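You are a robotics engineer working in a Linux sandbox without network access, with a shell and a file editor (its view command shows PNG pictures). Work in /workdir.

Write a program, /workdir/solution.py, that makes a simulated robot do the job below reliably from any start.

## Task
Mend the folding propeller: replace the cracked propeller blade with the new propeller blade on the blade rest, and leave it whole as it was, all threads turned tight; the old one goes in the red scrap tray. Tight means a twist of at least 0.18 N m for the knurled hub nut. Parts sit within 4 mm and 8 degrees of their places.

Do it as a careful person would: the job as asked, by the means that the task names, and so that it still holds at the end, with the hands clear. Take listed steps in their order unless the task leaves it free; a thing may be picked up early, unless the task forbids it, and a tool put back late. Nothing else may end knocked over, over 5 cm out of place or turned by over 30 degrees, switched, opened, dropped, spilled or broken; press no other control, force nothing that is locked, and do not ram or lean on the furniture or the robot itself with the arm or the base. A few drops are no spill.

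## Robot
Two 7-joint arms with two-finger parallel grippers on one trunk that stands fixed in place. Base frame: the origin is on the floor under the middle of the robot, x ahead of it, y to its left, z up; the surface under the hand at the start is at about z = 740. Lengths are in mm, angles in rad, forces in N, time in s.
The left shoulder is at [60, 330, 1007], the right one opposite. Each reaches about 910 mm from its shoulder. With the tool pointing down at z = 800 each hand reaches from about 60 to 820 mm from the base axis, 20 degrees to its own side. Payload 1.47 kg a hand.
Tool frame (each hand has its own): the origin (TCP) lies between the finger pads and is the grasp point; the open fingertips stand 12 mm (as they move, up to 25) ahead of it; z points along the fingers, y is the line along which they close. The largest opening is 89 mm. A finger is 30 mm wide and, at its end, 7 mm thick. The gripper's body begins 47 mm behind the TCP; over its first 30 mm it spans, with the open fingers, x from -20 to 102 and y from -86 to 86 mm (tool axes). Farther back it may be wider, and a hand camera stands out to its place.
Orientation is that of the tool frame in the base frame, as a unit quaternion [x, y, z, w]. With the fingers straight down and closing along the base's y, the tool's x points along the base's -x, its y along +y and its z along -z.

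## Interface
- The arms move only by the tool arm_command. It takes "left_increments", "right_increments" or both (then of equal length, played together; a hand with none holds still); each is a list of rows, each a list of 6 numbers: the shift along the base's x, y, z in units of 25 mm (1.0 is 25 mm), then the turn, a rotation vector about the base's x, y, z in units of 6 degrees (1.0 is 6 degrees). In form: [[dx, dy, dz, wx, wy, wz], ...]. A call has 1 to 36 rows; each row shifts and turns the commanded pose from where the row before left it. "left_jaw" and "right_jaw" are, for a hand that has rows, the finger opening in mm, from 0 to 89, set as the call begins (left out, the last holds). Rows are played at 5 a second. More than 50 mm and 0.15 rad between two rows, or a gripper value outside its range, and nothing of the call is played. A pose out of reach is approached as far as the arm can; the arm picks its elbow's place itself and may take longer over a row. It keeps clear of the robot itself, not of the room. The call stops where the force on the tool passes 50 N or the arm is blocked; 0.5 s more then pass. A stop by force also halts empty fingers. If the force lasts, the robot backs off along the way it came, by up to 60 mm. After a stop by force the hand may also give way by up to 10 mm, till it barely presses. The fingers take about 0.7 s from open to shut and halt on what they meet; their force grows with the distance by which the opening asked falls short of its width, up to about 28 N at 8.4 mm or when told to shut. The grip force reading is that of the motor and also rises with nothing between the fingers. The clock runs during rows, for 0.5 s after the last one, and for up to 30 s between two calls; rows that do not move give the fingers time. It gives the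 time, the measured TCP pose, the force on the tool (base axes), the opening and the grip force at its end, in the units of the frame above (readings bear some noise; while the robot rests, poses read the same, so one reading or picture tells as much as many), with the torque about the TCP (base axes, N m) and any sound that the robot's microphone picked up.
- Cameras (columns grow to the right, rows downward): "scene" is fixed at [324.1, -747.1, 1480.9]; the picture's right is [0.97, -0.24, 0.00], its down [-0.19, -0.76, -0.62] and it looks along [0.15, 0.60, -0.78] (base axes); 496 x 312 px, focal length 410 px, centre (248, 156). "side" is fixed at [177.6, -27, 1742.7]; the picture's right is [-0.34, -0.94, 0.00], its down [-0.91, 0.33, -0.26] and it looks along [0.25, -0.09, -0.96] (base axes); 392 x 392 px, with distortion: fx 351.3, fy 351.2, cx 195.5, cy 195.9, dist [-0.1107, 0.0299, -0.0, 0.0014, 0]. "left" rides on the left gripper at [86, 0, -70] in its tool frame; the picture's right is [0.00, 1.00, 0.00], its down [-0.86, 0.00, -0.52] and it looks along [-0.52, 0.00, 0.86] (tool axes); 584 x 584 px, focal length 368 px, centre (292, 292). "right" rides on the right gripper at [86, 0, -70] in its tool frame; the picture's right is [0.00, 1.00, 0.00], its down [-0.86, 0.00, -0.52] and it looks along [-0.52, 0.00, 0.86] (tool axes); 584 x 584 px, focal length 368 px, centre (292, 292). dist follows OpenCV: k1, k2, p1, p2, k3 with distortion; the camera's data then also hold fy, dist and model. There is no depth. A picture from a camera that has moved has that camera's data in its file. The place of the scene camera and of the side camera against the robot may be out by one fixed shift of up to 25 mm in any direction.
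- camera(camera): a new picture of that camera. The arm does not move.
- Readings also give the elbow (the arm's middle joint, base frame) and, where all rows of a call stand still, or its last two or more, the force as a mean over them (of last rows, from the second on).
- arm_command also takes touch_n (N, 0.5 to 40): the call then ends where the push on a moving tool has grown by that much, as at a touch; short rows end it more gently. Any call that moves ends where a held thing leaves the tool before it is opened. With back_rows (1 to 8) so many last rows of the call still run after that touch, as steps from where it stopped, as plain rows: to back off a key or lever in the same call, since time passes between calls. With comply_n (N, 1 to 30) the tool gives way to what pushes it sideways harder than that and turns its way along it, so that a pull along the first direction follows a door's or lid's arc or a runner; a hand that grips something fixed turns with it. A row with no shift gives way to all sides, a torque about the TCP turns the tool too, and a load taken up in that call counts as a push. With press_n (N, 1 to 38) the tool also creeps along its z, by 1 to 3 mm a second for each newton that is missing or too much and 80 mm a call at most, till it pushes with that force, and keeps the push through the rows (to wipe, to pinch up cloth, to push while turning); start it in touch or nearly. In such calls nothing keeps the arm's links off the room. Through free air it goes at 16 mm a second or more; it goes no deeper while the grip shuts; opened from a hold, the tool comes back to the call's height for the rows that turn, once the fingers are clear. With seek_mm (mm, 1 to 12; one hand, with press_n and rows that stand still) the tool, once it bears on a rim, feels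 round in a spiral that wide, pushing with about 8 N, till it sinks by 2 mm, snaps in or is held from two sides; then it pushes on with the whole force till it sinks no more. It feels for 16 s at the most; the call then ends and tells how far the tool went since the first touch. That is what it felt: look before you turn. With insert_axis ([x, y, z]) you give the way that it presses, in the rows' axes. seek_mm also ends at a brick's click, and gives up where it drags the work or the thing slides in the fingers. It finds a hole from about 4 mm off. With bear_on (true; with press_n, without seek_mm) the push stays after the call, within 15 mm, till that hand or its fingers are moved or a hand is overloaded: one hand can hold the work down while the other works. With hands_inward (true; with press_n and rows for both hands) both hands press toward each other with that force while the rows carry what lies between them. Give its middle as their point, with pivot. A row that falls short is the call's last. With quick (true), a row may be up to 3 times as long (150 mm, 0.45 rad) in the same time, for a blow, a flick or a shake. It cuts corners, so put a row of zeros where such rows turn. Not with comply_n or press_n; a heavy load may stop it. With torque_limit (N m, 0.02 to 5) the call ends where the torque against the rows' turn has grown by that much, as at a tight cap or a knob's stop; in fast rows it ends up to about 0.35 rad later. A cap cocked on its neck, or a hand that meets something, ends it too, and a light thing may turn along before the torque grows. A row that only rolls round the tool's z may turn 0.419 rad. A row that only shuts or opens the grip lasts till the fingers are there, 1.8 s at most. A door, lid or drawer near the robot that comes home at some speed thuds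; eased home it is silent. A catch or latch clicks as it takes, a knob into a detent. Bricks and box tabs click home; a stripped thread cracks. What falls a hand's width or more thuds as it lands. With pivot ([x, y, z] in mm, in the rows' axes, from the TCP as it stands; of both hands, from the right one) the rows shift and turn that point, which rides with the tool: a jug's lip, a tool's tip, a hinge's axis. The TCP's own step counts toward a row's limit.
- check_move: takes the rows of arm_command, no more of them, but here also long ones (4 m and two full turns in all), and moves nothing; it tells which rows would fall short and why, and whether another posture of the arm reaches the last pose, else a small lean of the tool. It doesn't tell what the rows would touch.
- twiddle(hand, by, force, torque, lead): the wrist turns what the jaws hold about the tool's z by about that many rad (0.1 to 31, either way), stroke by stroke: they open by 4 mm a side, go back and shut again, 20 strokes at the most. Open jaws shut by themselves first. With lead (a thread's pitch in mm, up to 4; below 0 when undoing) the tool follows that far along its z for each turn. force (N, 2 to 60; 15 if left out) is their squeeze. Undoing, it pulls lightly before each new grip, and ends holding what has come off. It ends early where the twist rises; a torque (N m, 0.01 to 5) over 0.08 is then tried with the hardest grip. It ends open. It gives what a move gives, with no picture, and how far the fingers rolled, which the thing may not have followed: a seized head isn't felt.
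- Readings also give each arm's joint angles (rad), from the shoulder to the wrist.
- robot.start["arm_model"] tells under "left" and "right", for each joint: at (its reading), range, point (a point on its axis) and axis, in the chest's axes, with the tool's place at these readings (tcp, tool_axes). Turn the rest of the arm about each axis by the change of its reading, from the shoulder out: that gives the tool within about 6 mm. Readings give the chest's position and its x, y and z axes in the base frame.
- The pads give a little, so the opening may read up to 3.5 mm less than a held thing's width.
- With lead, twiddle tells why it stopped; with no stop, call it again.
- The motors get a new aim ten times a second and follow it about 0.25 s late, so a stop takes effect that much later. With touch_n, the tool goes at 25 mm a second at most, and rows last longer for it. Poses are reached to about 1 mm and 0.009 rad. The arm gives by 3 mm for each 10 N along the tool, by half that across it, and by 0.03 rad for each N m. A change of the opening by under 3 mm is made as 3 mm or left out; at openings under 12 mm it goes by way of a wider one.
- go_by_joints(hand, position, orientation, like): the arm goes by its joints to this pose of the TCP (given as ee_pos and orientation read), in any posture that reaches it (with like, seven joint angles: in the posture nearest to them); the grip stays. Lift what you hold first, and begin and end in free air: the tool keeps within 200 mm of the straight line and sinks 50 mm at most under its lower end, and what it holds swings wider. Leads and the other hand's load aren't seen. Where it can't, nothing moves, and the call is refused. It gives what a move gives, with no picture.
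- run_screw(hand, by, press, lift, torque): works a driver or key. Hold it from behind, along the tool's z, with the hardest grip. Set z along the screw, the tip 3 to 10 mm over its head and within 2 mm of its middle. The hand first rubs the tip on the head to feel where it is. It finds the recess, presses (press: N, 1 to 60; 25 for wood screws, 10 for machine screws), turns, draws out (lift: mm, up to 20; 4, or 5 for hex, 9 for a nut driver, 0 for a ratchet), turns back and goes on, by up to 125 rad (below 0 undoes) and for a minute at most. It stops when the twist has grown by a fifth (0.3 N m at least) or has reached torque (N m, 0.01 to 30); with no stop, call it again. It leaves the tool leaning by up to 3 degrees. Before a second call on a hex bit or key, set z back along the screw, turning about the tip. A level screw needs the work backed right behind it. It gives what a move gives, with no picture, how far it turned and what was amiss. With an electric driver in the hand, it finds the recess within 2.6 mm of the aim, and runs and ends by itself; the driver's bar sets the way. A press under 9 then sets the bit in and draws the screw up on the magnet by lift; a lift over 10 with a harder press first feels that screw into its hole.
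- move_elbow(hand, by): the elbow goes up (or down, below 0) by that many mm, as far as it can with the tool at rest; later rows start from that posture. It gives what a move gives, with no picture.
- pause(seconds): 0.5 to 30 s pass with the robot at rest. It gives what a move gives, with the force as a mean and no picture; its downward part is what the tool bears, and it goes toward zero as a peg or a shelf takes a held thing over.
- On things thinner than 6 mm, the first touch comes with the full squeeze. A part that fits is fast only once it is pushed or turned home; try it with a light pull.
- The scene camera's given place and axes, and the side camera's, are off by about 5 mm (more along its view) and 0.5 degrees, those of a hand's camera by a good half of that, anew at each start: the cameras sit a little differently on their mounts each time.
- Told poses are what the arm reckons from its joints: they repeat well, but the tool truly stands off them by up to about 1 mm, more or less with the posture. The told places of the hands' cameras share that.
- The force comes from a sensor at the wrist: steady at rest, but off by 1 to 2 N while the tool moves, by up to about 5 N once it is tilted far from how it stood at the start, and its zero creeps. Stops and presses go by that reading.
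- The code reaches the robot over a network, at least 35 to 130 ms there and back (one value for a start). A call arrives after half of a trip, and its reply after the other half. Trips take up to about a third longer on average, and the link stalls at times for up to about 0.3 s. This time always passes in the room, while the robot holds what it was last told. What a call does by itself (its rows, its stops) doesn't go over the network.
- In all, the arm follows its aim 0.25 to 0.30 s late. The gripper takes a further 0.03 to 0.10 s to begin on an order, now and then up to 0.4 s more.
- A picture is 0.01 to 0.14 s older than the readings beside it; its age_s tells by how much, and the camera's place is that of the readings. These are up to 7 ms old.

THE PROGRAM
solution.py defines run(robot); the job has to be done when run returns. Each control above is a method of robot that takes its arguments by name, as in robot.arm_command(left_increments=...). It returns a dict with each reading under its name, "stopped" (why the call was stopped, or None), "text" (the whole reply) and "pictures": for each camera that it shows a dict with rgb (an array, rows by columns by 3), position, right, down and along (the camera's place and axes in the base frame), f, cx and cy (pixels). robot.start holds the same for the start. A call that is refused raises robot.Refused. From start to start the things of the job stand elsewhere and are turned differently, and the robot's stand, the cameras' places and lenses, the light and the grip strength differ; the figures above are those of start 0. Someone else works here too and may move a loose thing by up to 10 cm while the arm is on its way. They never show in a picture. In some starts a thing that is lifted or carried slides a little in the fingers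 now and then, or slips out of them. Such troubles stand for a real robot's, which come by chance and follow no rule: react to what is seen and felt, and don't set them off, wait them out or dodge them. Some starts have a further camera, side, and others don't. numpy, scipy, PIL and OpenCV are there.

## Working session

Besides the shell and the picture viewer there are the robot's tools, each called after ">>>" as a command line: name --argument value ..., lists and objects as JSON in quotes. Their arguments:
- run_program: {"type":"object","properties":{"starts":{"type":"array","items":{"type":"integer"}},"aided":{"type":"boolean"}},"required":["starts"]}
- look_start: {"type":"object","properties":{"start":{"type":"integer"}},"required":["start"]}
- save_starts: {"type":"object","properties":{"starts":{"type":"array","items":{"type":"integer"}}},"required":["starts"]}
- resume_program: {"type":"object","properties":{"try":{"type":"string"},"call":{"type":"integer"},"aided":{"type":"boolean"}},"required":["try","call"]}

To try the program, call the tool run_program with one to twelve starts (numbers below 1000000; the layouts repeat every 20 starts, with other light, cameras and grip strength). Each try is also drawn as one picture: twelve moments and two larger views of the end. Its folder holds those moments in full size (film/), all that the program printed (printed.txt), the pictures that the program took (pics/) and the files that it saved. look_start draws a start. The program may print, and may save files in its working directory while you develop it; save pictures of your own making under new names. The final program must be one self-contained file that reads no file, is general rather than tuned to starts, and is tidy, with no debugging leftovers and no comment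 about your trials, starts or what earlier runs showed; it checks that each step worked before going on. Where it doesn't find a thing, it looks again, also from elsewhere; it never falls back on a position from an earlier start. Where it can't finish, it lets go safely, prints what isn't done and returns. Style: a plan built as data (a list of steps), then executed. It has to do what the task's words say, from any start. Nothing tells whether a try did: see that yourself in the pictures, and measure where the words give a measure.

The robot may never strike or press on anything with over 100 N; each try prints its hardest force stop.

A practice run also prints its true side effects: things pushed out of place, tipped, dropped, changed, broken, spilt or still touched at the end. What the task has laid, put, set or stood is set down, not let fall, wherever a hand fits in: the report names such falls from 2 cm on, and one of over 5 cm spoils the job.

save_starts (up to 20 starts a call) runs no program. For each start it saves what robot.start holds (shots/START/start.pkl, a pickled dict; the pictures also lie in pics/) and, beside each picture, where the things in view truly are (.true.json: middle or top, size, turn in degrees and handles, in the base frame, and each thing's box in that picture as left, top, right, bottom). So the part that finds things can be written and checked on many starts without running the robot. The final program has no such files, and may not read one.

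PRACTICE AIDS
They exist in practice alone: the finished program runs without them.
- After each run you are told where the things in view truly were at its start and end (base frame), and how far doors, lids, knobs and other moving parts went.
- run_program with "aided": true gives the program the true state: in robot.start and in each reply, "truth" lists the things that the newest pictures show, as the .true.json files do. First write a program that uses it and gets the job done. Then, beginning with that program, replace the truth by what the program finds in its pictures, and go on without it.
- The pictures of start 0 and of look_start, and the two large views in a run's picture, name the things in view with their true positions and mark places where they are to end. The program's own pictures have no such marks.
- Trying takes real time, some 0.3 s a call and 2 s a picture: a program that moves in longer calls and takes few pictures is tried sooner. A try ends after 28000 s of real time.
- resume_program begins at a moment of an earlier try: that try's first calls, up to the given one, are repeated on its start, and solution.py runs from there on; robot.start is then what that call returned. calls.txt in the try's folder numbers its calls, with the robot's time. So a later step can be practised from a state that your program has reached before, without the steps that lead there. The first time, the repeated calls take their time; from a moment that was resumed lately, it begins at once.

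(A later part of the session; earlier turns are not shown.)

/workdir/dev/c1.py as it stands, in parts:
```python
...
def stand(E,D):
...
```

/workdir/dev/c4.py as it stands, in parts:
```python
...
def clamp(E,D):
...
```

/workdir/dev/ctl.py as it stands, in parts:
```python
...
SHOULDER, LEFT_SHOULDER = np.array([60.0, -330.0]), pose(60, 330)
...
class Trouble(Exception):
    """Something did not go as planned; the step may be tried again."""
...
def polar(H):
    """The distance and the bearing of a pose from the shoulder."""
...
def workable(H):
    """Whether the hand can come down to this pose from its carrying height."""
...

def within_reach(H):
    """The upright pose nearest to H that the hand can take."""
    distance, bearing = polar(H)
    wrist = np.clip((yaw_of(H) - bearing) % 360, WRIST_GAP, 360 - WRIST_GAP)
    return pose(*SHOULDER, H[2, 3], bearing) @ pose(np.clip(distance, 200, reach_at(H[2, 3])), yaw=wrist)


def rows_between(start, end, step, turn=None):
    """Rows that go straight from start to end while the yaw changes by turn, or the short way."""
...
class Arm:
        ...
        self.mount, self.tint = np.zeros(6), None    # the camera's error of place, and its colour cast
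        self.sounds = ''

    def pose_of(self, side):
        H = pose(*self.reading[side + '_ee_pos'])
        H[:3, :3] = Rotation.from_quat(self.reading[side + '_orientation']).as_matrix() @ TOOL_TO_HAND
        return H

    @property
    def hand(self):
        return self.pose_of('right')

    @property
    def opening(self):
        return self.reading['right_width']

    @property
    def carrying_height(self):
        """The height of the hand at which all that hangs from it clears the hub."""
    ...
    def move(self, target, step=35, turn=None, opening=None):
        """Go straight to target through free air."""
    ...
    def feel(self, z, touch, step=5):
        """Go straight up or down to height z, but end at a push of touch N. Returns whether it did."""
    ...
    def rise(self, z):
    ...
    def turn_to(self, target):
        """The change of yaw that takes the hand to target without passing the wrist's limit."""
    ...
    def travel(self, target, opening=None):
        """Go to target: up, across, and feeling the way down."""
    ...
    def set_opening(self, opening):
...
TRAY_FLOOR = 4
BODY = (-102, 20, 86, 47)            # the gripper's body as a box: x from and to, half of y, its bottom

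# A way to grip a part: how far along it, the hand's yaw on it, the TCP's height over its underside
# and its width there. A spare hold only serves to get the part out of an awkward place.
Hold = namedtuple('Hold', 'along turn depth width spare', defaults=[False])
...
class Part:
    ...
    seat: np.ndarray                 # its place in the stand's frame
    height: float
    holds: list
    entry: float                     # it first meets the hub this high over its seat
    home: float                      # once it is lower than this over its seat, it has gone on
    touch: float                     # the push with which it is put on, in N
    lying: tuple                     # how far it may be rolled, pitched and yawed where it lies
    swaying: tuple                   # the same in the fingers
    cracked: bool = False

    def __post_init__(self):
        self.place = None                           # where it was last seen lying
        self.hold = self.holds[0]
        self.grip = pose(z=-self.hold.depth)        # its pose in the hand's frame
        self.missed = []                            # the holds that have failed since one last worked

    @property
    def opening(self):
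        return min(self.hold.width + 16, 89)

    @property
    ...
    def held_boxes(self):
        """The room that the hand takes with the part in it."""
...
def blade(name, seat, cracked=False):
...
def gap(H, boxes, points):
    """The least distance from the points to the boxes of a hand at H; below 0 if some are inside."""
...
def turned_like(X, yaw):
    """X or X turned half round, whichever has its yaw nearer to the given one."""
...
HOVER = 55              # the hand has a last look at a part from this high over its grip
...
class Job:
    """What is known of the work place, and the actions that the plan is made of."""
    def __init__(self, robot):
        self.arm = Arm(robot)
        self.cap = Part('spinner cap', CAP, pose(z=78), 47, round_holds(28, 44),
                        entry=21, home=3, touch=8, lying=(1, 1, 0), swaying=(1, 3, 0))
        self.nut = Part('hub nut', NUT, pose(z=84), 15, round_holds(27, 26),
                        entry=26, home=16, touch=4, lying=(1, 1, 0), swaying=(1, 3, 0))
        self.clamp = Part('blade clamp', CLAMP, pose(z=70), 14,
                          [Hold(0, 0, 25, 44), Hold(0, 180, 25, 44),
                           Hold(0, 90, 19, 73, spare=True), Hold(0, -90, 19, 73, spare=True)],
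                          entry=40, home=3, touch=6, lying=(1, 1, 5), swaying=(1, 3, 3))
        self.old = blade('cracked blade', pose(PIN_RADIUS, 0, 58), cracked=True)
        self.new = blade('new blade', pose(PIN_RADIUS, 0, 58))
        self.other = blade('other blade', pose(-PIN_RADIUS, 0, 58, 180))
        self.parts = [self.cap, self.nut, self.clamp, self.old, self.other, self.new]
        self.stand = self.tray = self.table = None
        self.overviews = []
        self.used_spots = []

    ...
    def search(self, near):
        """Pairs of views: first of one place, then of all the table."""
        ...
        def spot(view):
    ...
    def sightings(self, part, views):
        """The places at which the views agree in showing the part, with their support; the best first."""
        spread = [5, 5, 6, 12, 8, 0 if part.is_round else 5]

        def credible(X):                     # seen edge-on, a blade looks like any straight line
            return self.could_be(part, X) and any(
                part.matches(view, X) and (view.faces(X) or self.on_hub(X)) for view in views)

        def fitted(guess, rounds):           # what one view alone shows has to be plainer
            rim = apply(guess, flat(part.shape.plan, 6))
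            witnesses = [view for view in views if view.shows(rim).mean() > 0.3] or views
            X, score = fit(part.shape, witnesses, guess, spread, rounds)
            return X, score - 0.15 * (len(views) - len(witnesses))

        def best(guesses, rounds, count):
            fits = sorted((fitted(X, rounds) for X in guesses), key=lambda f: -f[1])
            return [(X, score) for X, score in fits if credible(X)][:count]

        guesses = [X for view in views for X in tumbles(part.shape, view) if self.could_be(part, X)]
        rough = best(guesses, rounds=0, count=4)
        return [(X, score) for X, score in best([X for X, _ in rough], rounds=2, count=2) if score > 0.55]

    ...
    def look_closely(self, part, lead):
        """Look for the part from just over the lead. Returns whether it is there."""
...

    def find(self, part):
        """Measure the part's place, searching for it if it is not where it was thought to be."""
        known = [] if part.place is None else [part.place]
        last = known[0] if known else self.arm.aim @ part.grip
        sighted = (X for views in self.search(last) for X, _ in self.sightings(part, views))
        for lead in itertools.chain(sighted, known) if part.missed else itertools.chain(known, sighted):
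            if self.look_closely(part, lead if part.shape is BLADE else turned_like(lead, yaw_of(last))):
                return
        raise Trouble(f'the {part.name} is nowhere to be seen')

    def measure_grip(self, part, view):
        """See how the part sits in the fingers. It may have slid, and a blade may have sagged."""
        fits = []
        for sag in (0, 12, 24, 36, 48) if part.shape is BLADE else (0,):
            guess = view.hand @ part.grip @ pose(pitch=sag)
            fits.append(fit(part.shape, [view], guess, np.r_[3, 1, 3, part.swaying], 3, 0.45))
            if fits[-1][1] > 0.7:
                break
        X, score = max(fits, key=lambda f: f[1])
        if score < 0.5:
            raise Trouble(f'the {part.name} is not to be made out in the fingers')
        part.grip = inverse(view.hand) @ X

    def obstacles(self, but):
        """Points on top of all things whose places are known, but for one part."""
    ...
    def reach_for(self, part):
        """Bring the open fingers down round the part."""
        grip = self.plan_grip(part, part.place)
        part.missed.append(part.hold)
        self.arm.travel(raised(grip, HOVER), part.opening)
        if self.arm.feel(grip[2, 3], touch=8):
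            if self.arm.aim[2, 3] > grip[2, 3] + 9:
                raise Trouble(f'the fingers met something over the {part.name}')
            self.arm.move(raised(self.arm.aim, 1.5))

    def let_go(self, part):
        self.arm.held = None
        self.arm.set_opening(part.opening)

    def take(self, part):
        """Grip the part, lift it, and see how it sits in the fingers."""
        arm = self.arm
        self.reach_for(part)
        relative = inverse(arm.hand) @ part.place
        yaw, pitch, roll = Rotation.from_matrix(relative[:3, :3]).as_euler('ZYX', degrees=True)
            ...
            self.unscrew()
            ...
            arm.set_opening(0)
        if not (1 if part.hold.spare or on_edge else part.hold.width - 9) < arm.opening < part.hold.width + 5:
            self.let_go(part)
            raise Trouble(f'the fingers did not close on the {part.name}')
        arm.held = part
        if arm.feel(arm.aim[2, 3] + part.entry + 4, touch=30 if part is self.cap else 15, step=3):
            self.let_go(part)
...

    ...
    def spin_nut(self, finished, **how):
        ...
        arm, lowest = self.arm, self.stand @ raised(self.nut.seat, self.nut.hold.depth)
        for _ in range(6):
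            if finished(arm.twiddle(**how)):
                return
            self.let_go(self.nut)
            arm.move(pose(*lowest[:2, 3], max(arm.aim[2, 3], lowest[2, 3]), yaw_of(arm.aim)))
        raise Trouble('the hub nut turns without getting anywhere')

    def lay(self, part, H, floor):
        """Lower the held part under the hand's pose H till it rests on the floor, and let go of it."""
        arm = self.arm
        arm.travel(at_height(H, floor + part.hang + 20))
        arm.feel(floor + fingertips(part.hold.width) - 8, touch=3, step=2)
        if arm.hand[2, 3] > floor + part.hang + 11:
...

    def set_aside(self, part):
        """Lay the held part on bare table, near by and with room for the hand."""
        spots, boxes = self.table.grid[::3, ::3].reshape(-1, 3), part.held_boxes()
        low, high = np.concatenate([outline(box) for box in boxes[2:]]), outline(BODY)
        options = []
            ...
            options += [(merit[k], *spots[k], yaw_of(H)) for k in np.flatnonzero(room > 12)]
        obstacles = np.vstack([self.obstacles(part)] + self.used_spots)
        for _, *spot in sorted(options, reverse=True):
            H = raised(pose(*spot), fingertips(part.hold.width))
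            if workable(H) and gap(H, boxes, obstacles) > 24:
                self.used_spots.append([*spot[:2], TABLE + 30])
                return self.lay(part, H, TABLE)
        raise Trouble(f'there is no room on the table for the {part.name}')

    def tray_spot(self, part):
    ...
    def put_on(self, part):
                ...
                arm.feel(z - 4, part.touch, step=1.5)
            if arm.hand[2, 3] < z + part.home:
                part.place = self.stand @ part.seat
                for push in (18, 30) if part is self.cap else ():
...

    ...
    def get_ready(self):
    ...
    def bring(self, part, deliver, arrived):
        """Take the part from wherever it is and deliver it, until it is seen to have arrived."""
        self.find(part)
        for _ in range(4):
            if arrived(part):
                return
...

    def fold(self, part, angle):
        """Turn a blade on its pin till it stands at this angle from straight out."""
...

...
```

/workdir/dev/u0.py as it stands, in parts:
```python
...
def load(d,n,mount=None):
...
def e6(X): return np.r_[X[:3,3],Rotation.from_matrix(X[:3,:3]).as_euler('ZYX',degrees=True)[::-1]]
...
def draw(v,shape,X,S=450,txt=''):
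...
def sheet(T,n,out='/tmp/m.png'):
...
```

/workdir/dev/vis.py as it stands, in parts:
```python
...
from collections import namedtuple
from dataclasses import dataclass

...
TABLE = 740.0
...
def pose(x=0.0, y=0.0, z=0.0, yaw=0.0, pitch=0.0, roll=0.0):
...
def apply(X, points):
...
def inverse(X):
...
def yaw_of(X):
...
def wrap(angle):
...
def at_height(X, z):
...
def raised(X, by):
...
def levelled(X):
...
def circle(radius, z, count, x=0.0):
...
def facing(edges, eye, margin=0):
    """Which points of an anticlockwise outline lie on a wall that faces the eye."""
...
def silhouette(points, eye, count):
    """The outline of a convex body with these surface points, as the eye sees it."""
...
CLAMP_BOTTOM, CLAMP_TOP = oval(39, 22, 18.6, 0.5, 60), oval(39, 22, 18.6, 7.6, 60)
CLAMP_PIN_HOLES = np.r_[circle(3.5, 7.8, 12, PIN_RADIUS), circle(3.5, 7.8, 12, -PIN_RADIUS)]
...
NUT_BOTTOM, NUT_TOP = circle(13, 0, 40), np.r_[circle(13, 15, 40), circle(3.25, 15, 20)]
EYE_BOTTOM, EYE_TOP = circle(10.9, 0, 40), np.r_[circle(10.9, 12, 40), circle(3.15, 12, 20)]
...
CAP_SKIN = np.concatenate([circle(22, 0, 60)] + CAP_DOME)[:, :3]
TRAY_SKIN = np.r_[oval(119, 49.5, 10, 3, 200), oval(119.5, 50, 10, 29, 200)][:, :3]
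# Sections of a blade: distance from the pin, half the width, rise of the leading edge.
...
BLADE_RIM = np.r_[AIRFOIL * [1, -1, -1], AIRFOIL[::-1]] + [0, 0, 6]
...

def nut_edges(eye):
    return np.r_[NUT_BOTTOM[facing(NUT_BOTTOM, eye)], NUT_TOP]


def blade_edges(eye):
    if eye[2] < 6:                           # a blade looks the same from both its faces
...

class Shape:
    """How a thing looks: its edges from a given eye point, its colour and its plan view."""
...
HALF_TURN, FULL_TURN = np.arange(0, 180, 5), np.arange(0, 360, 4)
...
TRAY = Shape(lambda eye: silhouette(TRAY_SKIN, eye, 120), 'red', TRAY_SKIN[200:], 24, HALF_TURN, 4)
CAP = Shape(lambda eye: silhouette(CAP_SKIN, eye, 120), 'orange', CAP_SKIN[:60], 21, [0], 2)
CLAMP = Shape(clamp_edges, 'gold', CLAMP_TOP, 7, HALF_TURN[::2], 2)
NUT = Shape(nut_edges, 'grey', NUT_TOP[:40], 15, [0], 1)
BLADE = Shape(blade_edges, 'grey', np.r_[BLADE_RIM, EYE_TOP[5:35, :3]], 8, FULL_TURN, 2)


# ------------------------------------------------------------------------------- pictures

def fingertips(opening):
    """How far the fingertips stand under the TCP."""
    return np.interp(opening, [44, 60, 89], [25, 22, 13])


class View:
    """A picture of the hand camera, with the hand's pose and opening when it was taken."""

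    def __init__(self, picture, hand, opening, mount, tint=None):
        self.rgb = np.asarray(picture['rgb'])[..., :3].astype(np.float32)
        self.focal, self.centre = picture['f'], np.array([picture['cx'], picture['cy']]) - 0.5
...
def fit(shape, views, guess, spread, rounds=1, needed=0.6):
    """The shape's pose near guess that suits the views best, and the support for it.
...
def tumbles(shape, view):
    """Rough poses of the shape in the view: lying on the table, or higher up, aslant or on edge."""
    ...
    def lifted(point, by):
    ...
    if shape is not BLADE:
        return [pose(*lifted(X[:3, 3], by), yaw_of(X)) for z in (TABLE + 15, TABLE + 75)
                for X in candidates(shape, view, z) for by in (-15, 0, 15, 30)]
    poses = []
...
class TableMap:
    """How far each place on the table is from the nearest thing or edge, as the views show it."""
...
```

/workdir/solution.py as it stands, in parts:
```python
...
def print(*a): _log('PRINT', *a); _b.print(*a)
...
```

View /tmp/m.png

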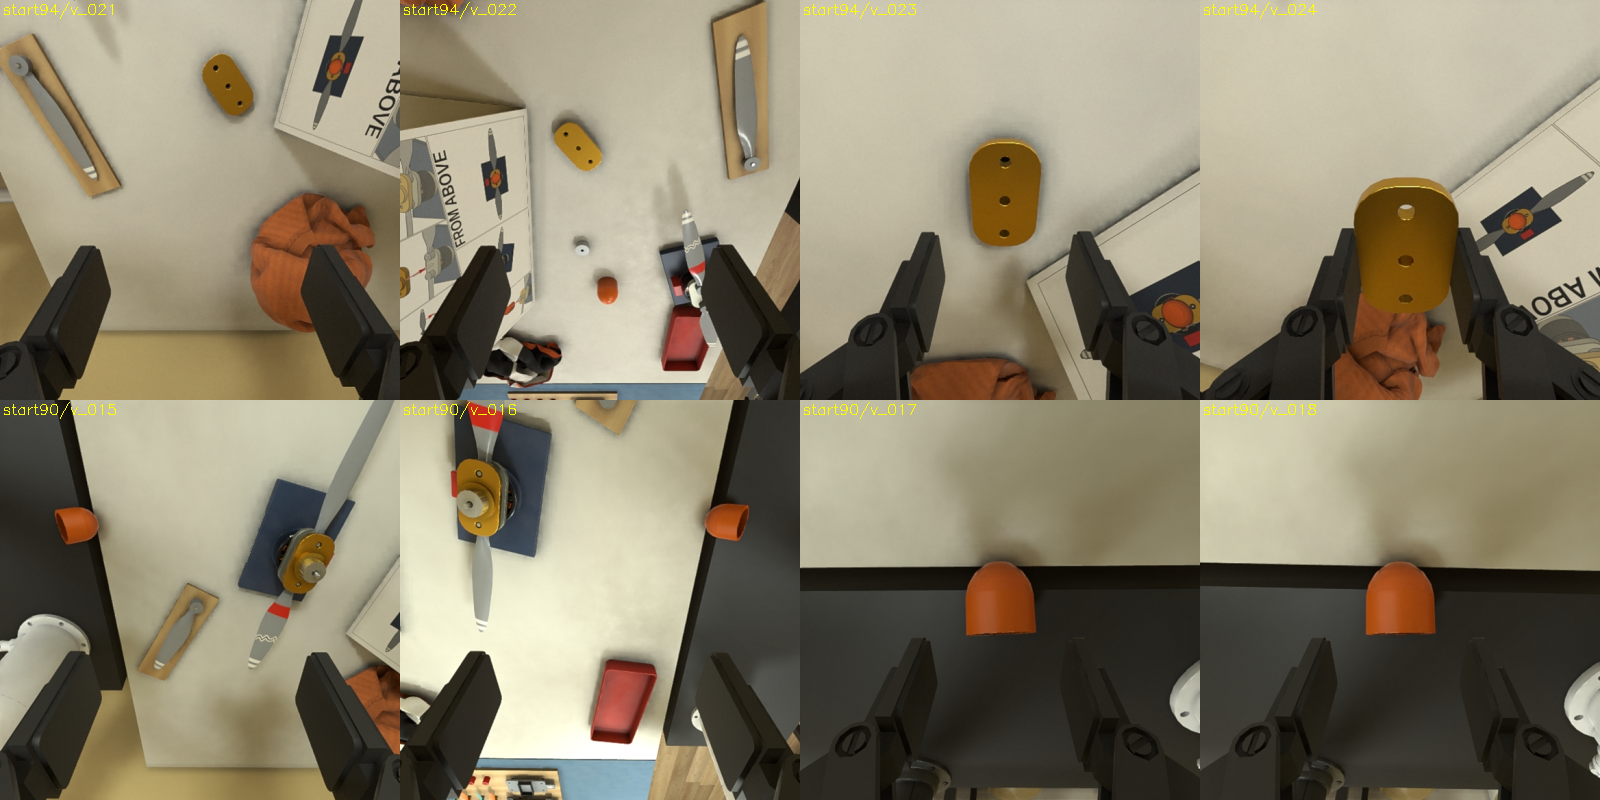

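```bash
cd /workdir && cp solution.py dev/solution_028.py && cp dev/ctl.py dev/ctl_028.py && cp dev/vis.py dev/vis_028.py && cat dev/mk.sh && cat dev/vis.py dev/ctl.py > solution.py && cat >> solution.py <<'E'

def run(robot):
    job = Job(robot); job.get_ready(); arm = job.arm
    first = True
    for bearing in (-30, 20, 55):
      for wrist in (40, 60, 80, 100, 120, 140, 220, 240, 260, 280, 300, 320):
        line = ''
        for dist in (250, 330, 410, 490, 570, 640):
            H = pose(*SHOULDER, 765, bearing) @ pose(dist, yaw=wrist)
            rows, last = [], arm.aim
            def seg(A, B, n, turn=None):
                r = np.array(rows_between(A, B, 1e9, turn)[:-1]); k = max(1, len(r) // n)
                out = []
                for i in range(0, len(r), k):
                    c = r[i:i + k]; R = Rotation.identity()
                    for q in c: R = Rotation.from_rotvec(np.radians(6 * q[3:])) * R
                    out.append(list(c[:, :3].sum(0)) + list(np.degrees(R.as_rotvec()) / 6))
                return out
            A = at_height(H, 915); rows += seg(last, A, 4, arm.turn_to(H))
            B = H @ pose(pitch=-22); rows += seg(A, B, 1)
            C = raised(H, 30) @ pose(pitch=68); rows += seg(B, C, 4)
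            D = raised(C, -38); rows += seg(C, D, 1)
            r = robot.check_move(right_increments=rows)
            t = r['text']
            if first or (bearing, wrist, dist) == (20, 60, 640): print(t[:500]); first = False
            line += ' x' if 'short' in t and 'no row' not in t.lower() and 'none' not in t.lower() else ' .'
        print(bearing, f'{wrist:3d}', line)
E
```

```text
#!/bin/bash
cd /workdir; if [ "$1" = final ]; then cat dev/vis.py dev/ctl.py > solution.py; else cat dev/vis.py dev/ctl.py dev/hook.py > solution.py; fi; python -m py_compile solution.py && wc -l solution.py; rm -rf __pycache__
```

>>> run_program --starts '[0]' --aided true

```text
start 0: the program ran to its end; ended at 43 s after 219 calls; force stops 0; side effects: none; picture: runs/029_start0/film.png
truly, at the start (base frame, mm): motor stand middle [456.0, -118.0, 795.0], turned -82.0 degrees; propeller blade middle [375.0, -393.0, 753.0], turned -88.0 degrees; propeller blade middle [441.0, -12.0, 804.0], turned 98.0 degrees; blade clamp middle [456.0, -118.0, 817.0], turned -82.0 degrees; spinner cap middle [456.0, -118.0, 842.0], turned -82.0 degrees; cracked propeller blade middle [470.0, -224.0, 804.0], turned -82.0 degrees; red scrap tray top [395.0, 152.0, 744.0], turned -78.0 degrees; red scrap tray middle [395.0, 152.0, 755.0], turned -78.0 degrees; blade rest middle [375.0, -398.0, 751.0], turned -88.0 degrees
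truly, at the end (base frame, mm): motor stand middle [456.0, -118.0, 795.0], turned -82.0 degrees; propeller blade middle [375.0, -393.0, 753.0], turned -88.0 degrees; propeller blade middle [441.0, -12.0, 804.0], turned 98.0 degrees; blade clamp middle [456.0, -118.0, 817.0], turned -82.0 degrees; spinner cap middle [456.0, -118.0, 842.0], turned -82.0 degrees; cracked propeller blade middle [470.0, -224.0, 804.0], turned -82.0 degrees; red scrap tray top [395.0, 152.0, 744.0], turned -78.0 degrees; blade rest middle [375.0, -398.0, 751.0], turned -88.0 degrees; leaflet middle [780.0, -247.0, 873.0], turned -90.0 degrees
every row is in reach
-30  40  . . . . x x
-30  60  . . . . x x
-30  80  . . . . . x
-30 100  . . . . . .
-30 120  . . . . . .
-30 140  . . . . . .
-30 220  x . . . . .
-30 240  . . . . . .
-30 260  . . . . . .
-30 280  . . . . . x
-30 300  . . . . x x
-30 320  . . . . x x
20  40  . . . . x x
right hand would fall short: row 8, 9, 10 (row 8: the arm is stretched; short by 4.0 mm and 0.209 rad; no clear posture reaches the last pose from here)
20  60  . . . . x x
20  80  . . . . . x
20 100  . . . . . .
20 120  . . . . . .
20 140  . . . . . .
20 220  x . . . . .
20 240  . . . . . .
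20 260  . . . . . .
20 280  . . . . . x
20 300  . . . . x x
20 320  . . . . x x
55  40  x . . . x x
55  60  x . . . x x
55  80  x x . . . x
55 100  x x . . . .
55 120  x x . . . .
55 140  x x . . . .
55 220  x . . . . .
55 240  x . . . . .
55 260  x . . . . .
55 280  . . . . . x
55 300  . . . . x x
55 320  . . . . x x
```

```bash
cd /workdir && python - <<'E'
v=open('dev/vis.py').read()
v=v.replace('''def nut_edges(eye):''','''def overturned_clamp_edges(eye):
    lower, upper = (edges + [0, 0, 6.2, 0, 0, 0] for edges in (CLAMP_BOTTOM, CLAMP_TOP))
    return np.r_[lower[facing(lower, eye)], upper, CLAMP_PIN_HOLES + [0, 0, 6.2, 0, 0, 0], circle(3.2, 14, 12)]


def nut_edges(eye):''')
v=v.replace('''BLADE = Shape(blade_edges, 'grey', np.r_[BLADE_RIM, EYE_TOP[5:35, :3]], 8, FULL_TURN, 2)
''','''BLADE = Shape(blade_edges, 'grey', np.r_[BLADE_RIM, EYE_TOP[5:35, :3]], 8, FULL_TURN, 2)


def on_its_side(shape, skin, yaws):
    """The shape of a round thing that has fallen over, with its top toward -x."""
    radius, _, height = skin.max(0)
    skin = apply(pose(height / 2, 0, radius, pitch=-90), skin)
    plan = silhouette(skin, np.array([0, 0, 1e4]), 60)
    return Shape(lambda eye: silhouette(skin, eye, 120), shape.colour, plan, radius, yaws, shape.cell)


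FALLEN_CAP = on_its_side(CAP, CAP_SKIN, FULL_TURN)
FALLEN_NUT = on_its_side(NUT, np.r_[NUT_BOTTOM, NUT_TOP][:, :3], HALF_TURN)
OVERTURNED_CLAMP = Shape(overturned_clamp_edges, 'gold', CLAMP_TOP, 14, CLAMP.yaws, 2)
''')
open('dev/vis.py','w').write(v)
E
cat > /tmp/t.py <<'E'
exec(open('/workdir/dev/u0.py').read().split("if __name__")[0])
T=[]
def test(d,ks,shapes):
    V=[load(d,k) for k in ks]
    for name,sh in shapes.items():
        G=[X for v in V for X in tumbles(sh,v)]
        F=sorted((fit(sh,V,X,[5,5,6,12,8,5],0) for X in G),key=lambda f:-f[1])[:4]
        F=sorted((fit(sh,V,X,[5,5,6,12,8,5],2) for X,_ in F),key=lambda f:-f[1])
        print(d,ks,name,[(e6(X).round(0).tolist(),round(float(s),2)) for X,s in F[:3:2]])
    T.extend(draw(v,sh,F[0][0],300) for v in V)
test('runs/028_start94',[21,22],dict(up=CLAMP,over=OVERTURNED_CLAMP))
test('runs/028_start94',[23],dict(up=CLAMP,over=OVERTURNED_CLAMP))
test('runs/028_start90',[15,16],dict(up=CAP,side=FALLEN_CAP))
test('runs/028_start90',[17],dict(up=CAP,side=FALLEN_CAP))
exec(open('dev/u1.py').read().split("def tumbles")[0].split("\n",1)[1]) if 0 else 0
sheet(T,6)
E
python /tmp/t.py; sed -n 1,30p dev/u1.py | cut -c1-220
```

```text
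runs/028_start94 [21, 22] up [([686.0, -271.0, 745.0, -1.0, 0.0, 129.0], 0.62), ([686.0, -271.0, 745.0, -1.0, 0.0, 129.0], 0.62)]
runs/028_start94 [21, 22] over [([686.0, -271.0, 739.0, -0.0, 0.0, 129.0], 0.82), ([686.0, -271.0, 739.0, -0.0, 0.0, 129.0], 0.82)]
runs/028_start94 [23] up [([686.0, -272.0, 745.0, -0.0, -0.0, 129.0], 0.62), ([686.0, -272.0, 745.0, -0.0, -0.0, 129.0], 0.62)]
runs/028_start94 [23] over [([686.0, -272.0, 738.0, -0.0, 1.0, 129.0], 0.89), ([686.0, -272.0, 738.0, -0.0, 0.0, 129.0], 0.87)]
runs/028_start90 [15, 16] up [([164.0, -110.0, 752.0, -10.0, 7.0, -4.0], 0.63), ([163.0, -108.0, 752.0, 11.0, 8.0, 1.0], 0.61)]
runs/028_start90 [15, 16] side [([150.0, -108.0, 742.0, -4.0, -43.0, -179.0], 0.86), ([158.0, -106.0, 740.0, -9.0, -21.0, -178.0], 0.79)]
runs/028_start90 [17] up [([160.0, -109.0, 741.0, 1.0, 16.0, 1.0], 0.7), ([160.0, -109.0, 740.0, 2.0, 16.0, 0.0], 0.68)]
runs/028_start90 [17] side [([153.0, -110.0, 743.0, -1.0, -38.0, -178.0], 0.87), ([153.0, -106.0, 743.0, -12.0, -39.0, -178.0], 0.86)]
import sys,ast; sys.path.insert(0,'dev'); exec(open('dev/u0.py').read().split("if __name__")[0])
SH={'spinner cap':(CAP,[0,0,23.5]),'hub nut':(NUT,[0,0,7.5]),'blade clamp':(CLAMP,[0,0,7]),'cracked blade':(BLADE,[79.5,0,6]),'new blade':(BLADE,[79.5,0,6])}
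def cases():
    for d in sorted(glob.glob('runs/019_*')):
        L=open(d+'/log.txt').read().split('\n')
        st=[l for l in L if 'mount' in l][0]; S=[float(x) for x in st.split('stand [')[1].strip(' ]').split()]; S=pose(S[0],S[1],740,S[5])
        for l in L:
            if l.startswith('DROP'):
                head,T=l.split(' [',1); T=ast.literal_eval('['+T); name=' '.join(head.split()[1:3]); a,b=map(int,head.split()[-2:])
                T=[t for t in T if t['centre'][2]>700 and not (name=='new blade' and apply(inverse(S),t['centre'])[0]<-50 and t['centre'][2]>795)]
                if T and np.linalg.norm(np.array(T[0]['centre'][:2])-S[:2,3])<250: yield d,name,a,b,T[0],S
def tumbles(shape, X, view):
    """Poses that look much like the level pose X in this view, but lie higher up, aslant or on edge."""
    eye = view.camera[:3, 3]
    def slid(point, by):
        return point + (eye - point) * by / (eye[2] - point[2])
    if shape is not BLADE:
        return [pose(*slid(X[:3, 3], by), yaw_of(X)) for by in (0, 12, 25, 40, 58, 78, 95)]
    poses = []
    root, tip = apply(X, [[0, 0, 6], [170, 0, 6]])
    for root_by, tip_by in ((0, 0), (12, 0), (0, 25), (35, 0), (65, 0)):
        a, b = slid(root, root_by), slid(tip, tip_by)
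        dx, dy, dz = b - a
        Y = moved(pose(*(a + b) / 2, np.degrees(np.arctan2(dy, dx))), [0, 0, 0, 0, np.degrees(np.arctan2(-dz, np.hypot(dx, dy))), 0])
        poses += [moved(Y, [0, 0, 0, roll, 0, 0]) @ pose(-85, 0, -6) for roll in (0, -45, 45, 90)]
    return poses
def spot(shape, views, S, seat):
    spread = {id(BLADE):[5,5,6,15,5,4], id(CLAMP):[4,4,6,12,12,6]}.get(id(shape),[4,4,6,6,6,0])
    G=[Y for v in views for X in candidates(shape, v, TABLE+4) for Y in tumbles(shape, X, v)]
    F=sorted([fit(shape, views, X, spread, 0) for X in G], key=lambda f:-f[1])
```

View /tmp/m.png

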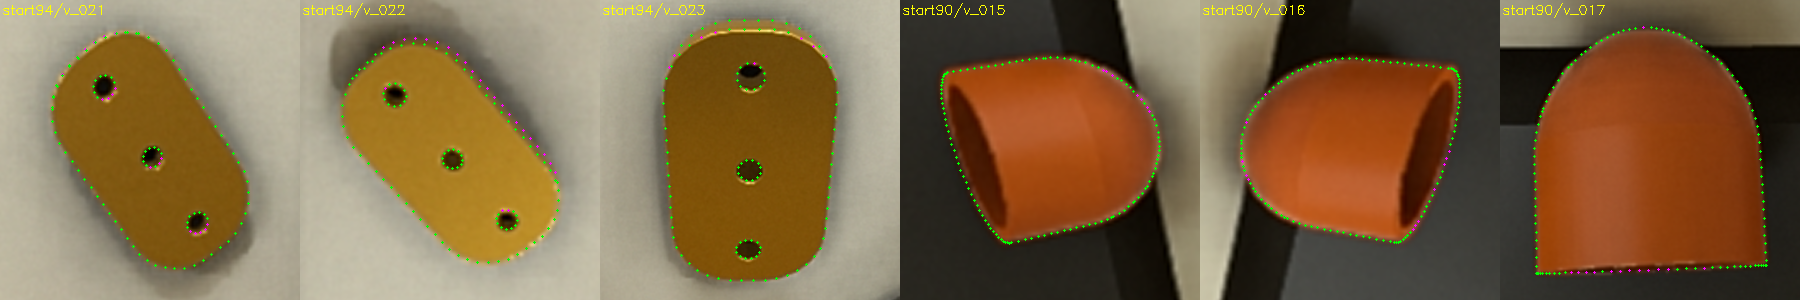

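```bash
cd /workdir && cat > /tmp/t.py <<'E'
exec(open('/workdir/dev/u0.py').read().split("if __name__")[0])
T=[]
def test(d,ks,shapes):
    V=[load(d,k) for k in ks]
    for name,sh in shapes.items():
        G=[X for v in V for X in tumbles(sh,v)]
        F=sorted((fit(sh,V,X,[5,5,6,12,12,5],0) for X in G),key=lambda f:-f[1])[:4]
        F=sorted((fit(sh,V,X,[5,5,6,12,12,5],2) for X,_ in F),key=lambda f:-f[1])
        print(d,ks,name,[(e6(X).round(0).tolist(),round(float(s),2)) for X,s in F[:3:2]])
    T.extend(draw(v,sh,F[0][0],300) for v in V)
test('runs/028_start90',[283,284],dict(up=CAP,side=FALLEN_CAP))
test('runs/028_start90',[285],dict(up=CAP,side=FALLEN_CAP))
test('runs/028_start90',[303],dict(up=CAP,side=FALLEN_CAP))
l=[l for l in open('runs/019_start108/log.txt') if l.startswith('DROP hub')][0]; print(l[:200]); a,b=map(int,l.split(' [')[0].split()[-2:])
test('runs/019_start108',[a,b],dict(up=NUT,side=FALLEN_NUT))
sheet(T,6)
E
python /tmp/t.py
```

```text
runs/028_start90 [283, 284] up [([331.0, -6.0, 748.0, -27.0, -2.0, 4.0], 0.77), ([331.0, -6.0, 748.0, -27.0, -6.0, -4.0], 0.76)]
runs/028_start90 [283, 284] side [([327.0, -6.0, 735.0, 13.0, 7.0, 104.0], 0.69), ([333.0, -4.0, 734.0, -2.0, 7.0, 104.0], 0.69)]
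runs/028_start90 [285] up [([337.0, -4.0, 751.0, -24.0, -22.0, -5.0], 0.7), ([322.0, 2.0, 763.0, 2.0, -6.0, 3.0], 0.49)]
runs/028_start90 [285] side [([333.0, -4.0, 738.0, -2.0, 4.0, 49.0], 0.74), ([324.0, 4.0, 741.0, 29.0, 1.0, 56.0], 0.65)]
runs/028_start90 [303] up [([334.0, -3.0, 757.0, -17.0, -29.0, 1.0], 0.66), ([316.0, -2.0, 756.0, -13.0, 11.0, -3.0], 0.55)]
runs/028_start90 [303] side [([328.0, -0.0, 744.0, 8.0, -32.0, -168.0], 0.63), ([319.0, 4.0, 766.0, 8.0, -0.0, -63.0], 0.49)]
DROP hub nut r=13 pics 20 21 [{'centre': [295.0, -394.0, 760.0], 'size': [26.0, 26.0, 15.0], 'yaw': -107.0, 'tilt': 90, 'foot_top_z': [743.0, 777.0]}]

runs/019_start108 [20, 21] up [([306.0, -392.0, 770.0, -2.0, -15.0, 0.0], 0.52), ([478.0, -376.0, 816.0, -6.0, -14.0, 1.0], 0.41)]
runs/019_start108 [20, 21] side [([466.0, -387.0, 804.0, 5.0, 20.0, 43.0], 0.67), ([388.0, -327.0, 815.0, -12.0, 6.0, 48.0], 0.53)]
```

View /tmp/m.png

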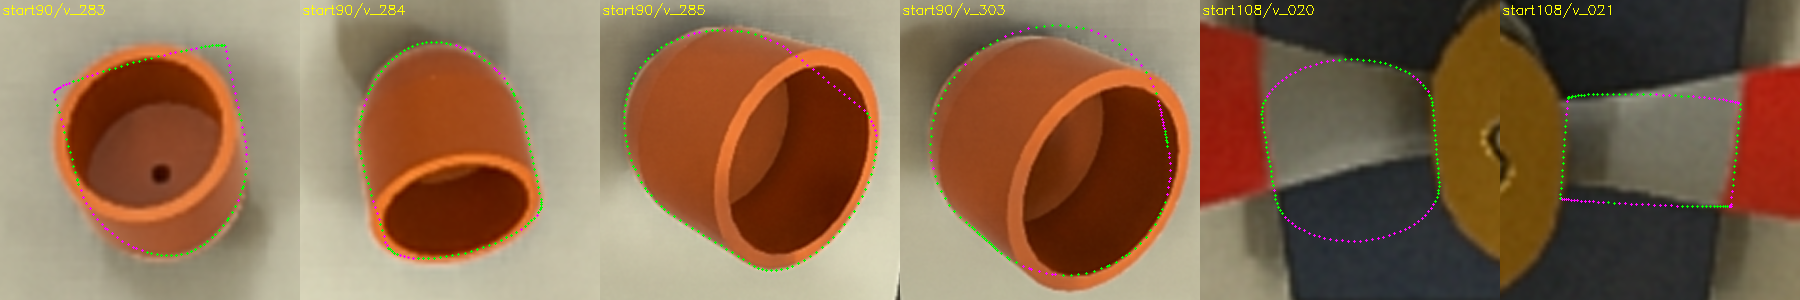

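```bash
cd /workdir && python - <<'E'
v=open('dev/vis.py').read()
a=v.index("\n\ndef on_its_side"); b=v.index("OVERTURNED_CLAMP =")
v=v[:a]+'''FALLEN_CAP = Shape(fallen_cap_edges, 'orange', fallen_cap_edges(np.array([0, 0, 1e4]))[:100], 26, FULL_TURN[::2], 2)
'''+v[b:]
v=v.replace('''def blade_edges(eye):''','''def fallen_cap_edges(eye):
    """The cap's dome is heavy: fallen over, it lies with the dome toward -x and its mouth half up."""
    X = pose(z=22, pitch=-135) @ pose(z=-23.5)
    eye = apply(inverse(X), eye)
    edges = np.r_[silhouette(CAP_SKIN, eye, 100), CAP_MOUTH if eye[2] < -10 else CAP_MOUTH[:0]]
    return np.c_[apply(X, edges[:, :3]), edges[:, 3:] @ X[:3, :3].T]


def blade_edges(eye):''')
v=v.replace('''TRAY_SKIN =''','''CAP_MOUTH = circle(19.3, 0, 60)
TRAY_SKIN =''',1)
open('dev/vis.py','w').write(v)
E
cat > /tmp/t.py <<'E'
exec(open('/workdir/dev/u0.py').read().split("if __name__")[0])
T=[]
def test(d,ks,shapes):
    V=[load(d,k) for k in ks]
    for name,sh in shapes.items():
        G=[X for v in V for X in tumbles(sh,v)]
        F=sorted((fit(sh,V,X,[5,5,6,12,8,5],0) for X in G),key=lambda f:-f[1])[:4]
        F=sorted((fit(sh,V,X,[5,5,6,12,8,5],2) for X,_ in F),key=lambda f:-f[1])
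        print(d,ks,name,[(e6(X).round(0).tolist(),round(float(s),2)) for X,s in F[:3:2]])
    T.extend(draw(v,sh,F[0][0],260) for v in V)
for ks in ([283,284],[285],[303],[15,16],[17]): test('runs/028_start90',ks,dict(side=FALLEN_CAP))
test('runs/027_start79',[41,42],dict(up=CAP,side=FALLEN_CAP))
sheet(T,5)
E
python /tmp/t.py
```

```text
runs/028_start90 [283, 284] side [([328.0, -4.0, 739.0, 9.0, -3.0, 116.0], 0.8), ([329.0, -3.0, 739.0, 6.0, -3.0, 113.0], 0.8)]
runs/028_start90 [285] side [([343.0, -0.0, 740.0, -25.0, -10.0, 78.0], 0.87), ([322.0, -9.0, 746.0, 12.0, 29.0, 73.0], 0.62)]
runs/028_start90 [303] side [([349.0, -4.0, 744.0, -40.0, -21.0, 61.0], 0.84), ([322.0, -1.0, 755.0, 0.0, 7.0, 43.0], 0.41)]
runs/028_start90 [15, 16] side [([168.0, -111.0, 737.0, 5.0, 6.0, -175.0], 0.83), ([167.0, -106.0, 737.0, -11.0, 5.0, 171.0], 0.82)]
runs/028_start90 [17] side [([169.0, -105.0, 739.0, -13.0, 6.0, 171.0], 0.86), ([188.0, -116.0, 763.0, -13.0, 6.0, 169.0], 0.38)]
runs/027_start79 [41, 42] up [([641.0, -479.0, 738.0, -0.0, -2.0, -1.0], 0.91), ([641.0, -479.0, 738.0, -0.0, -1.0, -1.0], 0.9)]
runs/027_start79 [41, 42] side [([631.0, -470.0, 727.0, -8.0, -37.0, 152.0], 0.61), ([651.0, -488.0, 729.0, -4.0, -41.0, -34.0], 0.53)]
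```

View /tmp/m.png

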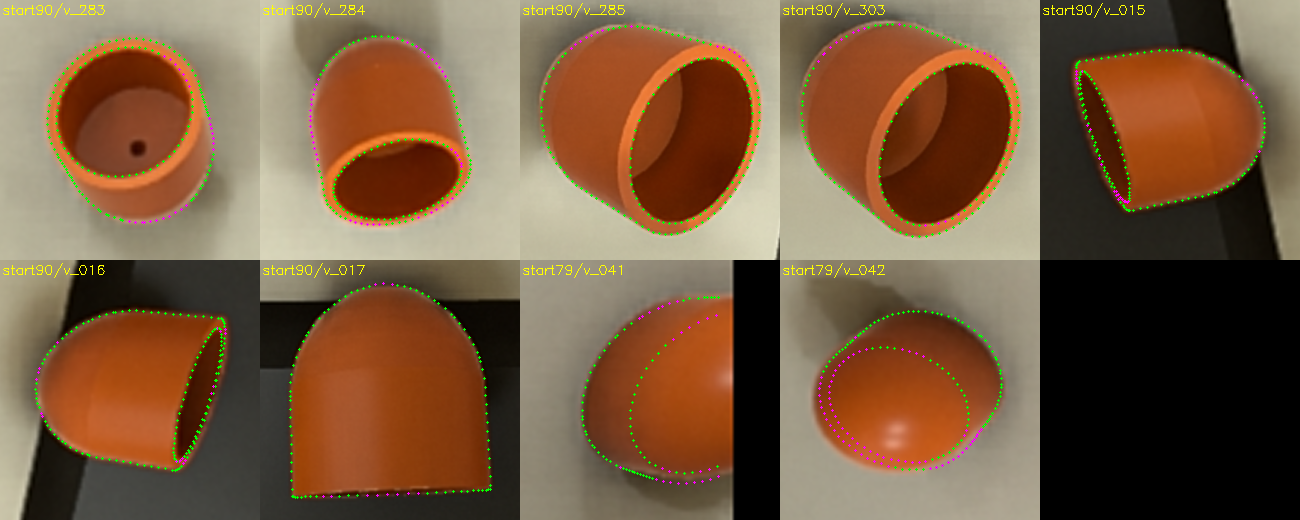

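```bash
cd /workdir && python - <<'E'
v=open('dev/vis.py').read()
v=v.replace('''        return [pose(*lifted(X[:3, 3], by), yaw_of(X)) for z in (TABLE + 15, TABLE + 75)
                for X in candidates(shape, view, z) for by in (-15, 0, 15, 30)]''','''        turns = (0, -50, 50) if shape is FALLEN_CAP else (0,)
        return [pose(*lifted(X[:3, 3], by), yaw_of(X) + turn) for z in (TABLE + 15, TABLE + 75)
                for X in candidates(shape, view, z) for by in (-15, 0, 15, 30) for turn in turns]''')
open('dev/vis.py','w').write(v)
v=v.replace("from dataclasses import dataclass","from dataclasses import dataclass, replace")
open('dev/vis.py','w').write(v)
s=open('dev/ctl.py').read()
def rep(a,b):
    global s
    assert s.count(a)==1,a
    s=s.replace(a,b)
rep('''def within_reach(H):''','''def can_lean(H):
    """Whether the hand can also lean far over toward its x there, with the wrist clear of the table."""
    distance, bearing = polar(H)
    return workable(H) and distance > 380 and 40 < abs(wrap(yaw_of(H) - bearing)) < 110 and polar(H @ pose(240))[0] < 670


def within_reach(H):''')
rep('''its bottom

''','''its bottom
LANE = (-40, 300, 60, -25)           # the room that the hand takes when it leans over

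''')
rep('''    cracked: bool = False

    def __post_init__(self):
''','''    cracked: bool = False

    def __post_init__(self):
        self.forms = [self]                         # the part as it should lie, and as it may have fallen
''')
rep('''    @property
    def opening(self):
        return min(''','''    def may_fall(self, **form):
        self.forms.append(replace(self, **form))

    @property
    def opening(self):
        return min(''')
rep('''        self.old = blade('cracked blade\'''','''        self.cap.may_fall(shape=FALLEN_CAP, holds=[Hold(0, 0, 32, 44), Hold(0, 180, 32, 44, spare=True)],
                          lying=(0, 6, 8), swaying=(0, 4, 3))
        self.clamp.may_fall(shape=OVERTURNED_CLAMP, lying=(3, 3, 5),
                            holds=[Hold(0, 90, 20, 76), Hold(0, -90, 20, 76),
                                   Hold(0, 0, 27, 44, spare=True), Hold(0, 180, 27, 44, spare=True)])
        self.old = blade('cracked blade\'''')
rep("self.used_spots = []","self.bad_spots = []")
rep("spread = [5, 5, 6, 12, 8, 0 if part.is_round else 5]","spread = np.r_[5, 5, 6, np.sign(part.lying) * [12, 8, 5]]")
a=s.index('    def find(self, part):'); b=s.index('    def measure_grip')
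s=s[:a]+'''    def find(self, part):
        """Measure the part's place, searching for it if need be. Returns the form in which it lies."""
        def leads(views):
            found = [(score, form, X) for form in part.forms for X, score in self.sightings(form, views)]
            return [lead[1:] for lead in sorted(found, key=lambda lead: -lead[0])]

        known = [(form, form.place) for form in part.forms if form.place is not None]
        last = known[0][1] if known else self.arm.aim @ part.grip
        sighted = itertools.chain.from_iterable(map(leads, self.search(last)))
        for form, lead in itertools.chain(sighted, known) if part.missed else itertools.chain(known, sighted):
            if self.look_closely(form, lead if form.shape.yaws is FULL_TURN else turned_like(lead, yaw_of(last))):
                for other in set(part.forms) - {form}:
                    other.place = None
                return form
        raise Trouble(f'the {part.name} is nowhere to be seen')

'''+s[b:]
rep('''    def set_aside(self, part):
        """Lay the held part on bare table, near by and with room for the hand."""
        spots, boxes = self.table.grid[::3, ::3].reshape(-1, 3), part.held_boxes()
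''','''    def set_aside(self, part, leaning=False):
        """Lay the held part on bare table, near by and with room for the hand, also to lean if asked."""
        spots, boxes = self.table.grid[::3, ::3].reshape(-1, 3), part.held_boxes() + [LANE] * leaning
''')
rep('''        obstacles = np.vstack([self.obstacles(part)] + self.used_spots)''','''        obstacles = np.vstack([self.obstacles(part)] + self.bad_spots)''')
rep('''            if workable(H) and gap(H, boxes, obstacles) > 24:
                self.used_spots.append([*spot[:2], TABLE + 30])
                return self.lay(part, H, TABLE)
        raise Trouble(f'there is no room on the table for the {part.name}')
''','''            if (can_lean if leaning else workable)(H) and gap(H, boxes, obstacles) > 24:
                self.bad_spots.append([*spot[:2], TABLE + 30])      # until it has proved good
                self.lay(part, H, TABLE)
                del self.bad_spots[-1]
                return
        raise Trouble(f'there is no room on the table for the {part.name}')

    def turn_over(self, part, angles):
        """Lay the held part down; then, for each angle, grip it leaning back and set it down leaning over."""
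        arm = self.arm
        self.set_aside(part, leaning=True)
        yaw = yaw_of(arm.aim)
        if not self.look_closely(part, part.place):
            raise Trouble(f'the {part.name} does not stay where it is put')
        spot, part.place = pose(*part.place[:2, 3], TABLE, yaw), None
        middle = raised(spot, part.height / 2)
        back = spot @ pose(-10, 0, 1.5, pitch=-34) @ pose(15, 0, fingertips(part.hold.width))
        arm.travel(raised(levelled(back), HOVER))
        for angle in angles:
            arm.move(raised(back, HOVER))
            self.close_in(part, back)
            arm.set_opening(0)
            self.check_hold(part)
            arm.rise(back[2, 3] + HOVER)
            arm.move(at_height(middle @ pose(pitch=angle) @ inverse(middle) @ back, TABLE + 70))
            arm.feel(TABLE + 10, touch=4, step=2)
            self.let_go(part)
            arm.rise(TABLE + 90)
        arm.move(raised(spot, 100))
''')
rep('''        self.arm.travel(raised(grip, HOVER), part.opening)
        if self.arm.feel(grip[2, 3], touch=8):''','''        self.arm.travel(raised(grip, HOVER), part.opening)
        self.close_in(part, grip)

    def close_in(self, part, grip):
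        if self.arm.feel(grip[2, 3], touch=8):''')
rep('''    def let_go(self, part):''','''    def check_hold(self, part, any_width=False):
        """Make sure that the shut fingers have the part between them."""
        if not (1 if any_width else part.hold.width - 9) < self.arm.opening < part.hold.width + 5:
            self.let_go(part)
            raise Trouble(f'the fingers did not close on the {part.name}')
        self.arm.held = part

    def let_go(self, part):''')
rep('''        if not (1 if part.hold.spare or on_edge else part.hold.width - 9) < arm.opening < part.hold.width + 5:
            self.let_go(part)
            raise Trouble(f'the fingers did not close on the {part.name}')
        arm.held = part
''','''        self.check_hold(part, any_width=part.hold.spare or on_edge)
''')
rep('''            if arm.hand[2, 3] < z + part.home:
''','''            if part is self.nut and arm.hand[2, 3] < z + 2.5:        # upside down, it slips past the thread
                return self.turn_over(part, [90, 75])
            if arm.hand[2, 3] < z + part.home:
''')
a=s.index('        self.find(part)\n        for _ in range(4):\n            if arrived'); b=s.index('    def fold(')
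s=s[:a]+'''        for _ in range(6):
            form = self.find(part)
            if form is part and arrived(part):
                return
            self.take(form)
            if form is not part and not form.hold.spare:
                self.turn_over(form, [110])
            else:
                (deliver if form.sits_well else self.set_aside)(form)
        raise Trouble(f'the {part.name} does not stay where it is put')

'''+s[b:]
open('dev/ctl.py','w').write(s)
v=open('dev/vis.py').read().replace("26, FULL_TURN[::2], 2)","26, FULL_TURN, 2)"); open('dev/vis.py','w').write(v)
E
cat > /tmp/t.py <<'E'
exec(open('/workdir/dev/u0.py').read().split("if __name__")[0])
import re
class R: start={'right_ee_pos':[450,-100,915],'right_orientation':[0,1,0,0],'right_joint angles':[0]*7}
def nums(l,key): return [float(x) for x in re.search(key+r'\s*=?\[([^\]]*)\]',l).group(1).split()]
for d in sorted(glob.glob('runs/026_*')+glob.glob('runs/028_*')):
    L=open(d+'/log.txt').read().split('\n')
    st=[l for l in L if 'mount' in l][0]; S=nums(st,'stand'); mount=np.array(nums(st,'mount'))
    job=Job(R); job.stand=pose(S[0],S[1],740,S[5]); job.table=TableMap([load(d,k,mount) for k in (1,2,3)])
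    T=max((l for l in L if 'FIT TRAY' in l),key=lambda l:float(re.search(r's=([\d.]+)',l).group(1))); T=nums(T,'X'); job.tray=pose(*T[:3],T[5])
    for p in job.parts: p.place=None if p is job.new else job.stand@p.seat
    for p,n in ((job.cap,'CAP'),(job.nut,'NUT')):
        X=[nums(l,'X') for l in L if f'FIT {n} look_closely' in l]; X=[x for x in X if x[2]<745]; p.place=pose(*X[0][:3])
    out=[]
    job.lay=lambda part,H,f: out.append(e6(H)[[0,1,5]].round().tolist()+[round(polar(H)[0]),round(wrap(yaw_of(H)-polar(H)[1]))])
    try: job.set_aside(job.clamp.forms[1],True)
    except Trouble: out.append('none')
    print(d[-3:],out[0],end='; ')
# the nut's stopping height over its seat
print(); R=[]
for d in glob.glob('runs/02[068]_*'):
    g=None
    for l in open(d+'/log.txt'):
        if 'GRIP hub nut' in l: g=nums(l,'nut')[2]
        if 'feel<put_on<bring<tighten' in l and 'as much' in l: R.append(round(nums(l,r't=\d+')[2]+g-824,1))
print(sorted(R))
E
python /tmp/t.py
```

```text
t78 [472.0, -492.0, -127.0, 443, -106]; t79 none; t80 [520.0, -468.0, -112.0, 480, -96]; t81 [496.0, -504.0, -130.0, 469, -109]; t82 [484.0, -300.0, -106.0, 425, -110]; t83 [520.0, 180.0, -58.0, 687, -105]; t84 [496.0, -504.0, -130.0, 469, -109]; t85 [424.0, -480.0, -119.0, 394, -97]; t86 none; t87 [580.0, -324.0, -103.0, 520, -104]; t88 [532.0, -72.0, 106.0, 538, 78]; t97 [520.0, -420.0, -120.0, 469, -109]; 120 [520.0, -468.0, -112.0, 480, -96]; 121 [376.0, -648.0, 50.0, 448, 95]; t89 none; t90 [292.0, -684.0, 45.0, 423, 102]; t91 [460.0, -324.0, -98.0, 400, -99]; t92 none; t93 [448.0, -396.0, -92.0, 394, -82]; t94 [628.0, -420.0, 78.0, 575, 88]; t95 [448.0, -468.0, -114.0, 412, -94]; t96 [472.0, -216.0, -86.0, 427, -101]; t98 [460.0, -504.0, -127.0, 436, -104]; t99 none; 
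[5.4, 5.6, 5.7, 5.7, 5.8, 5.9, 6.0, 6.0, 6.1, 6.1, 6.1, 6.1, 6.1, 6.3, 6.3, 6.3, 6.3, 6.3, 6.3, 6.3, 6.4, 6.4, 6.4, 6.4, 6.4, 6.5, 6.6, 6.6, 6.6, 6.8, 8.4, 10.4]
```

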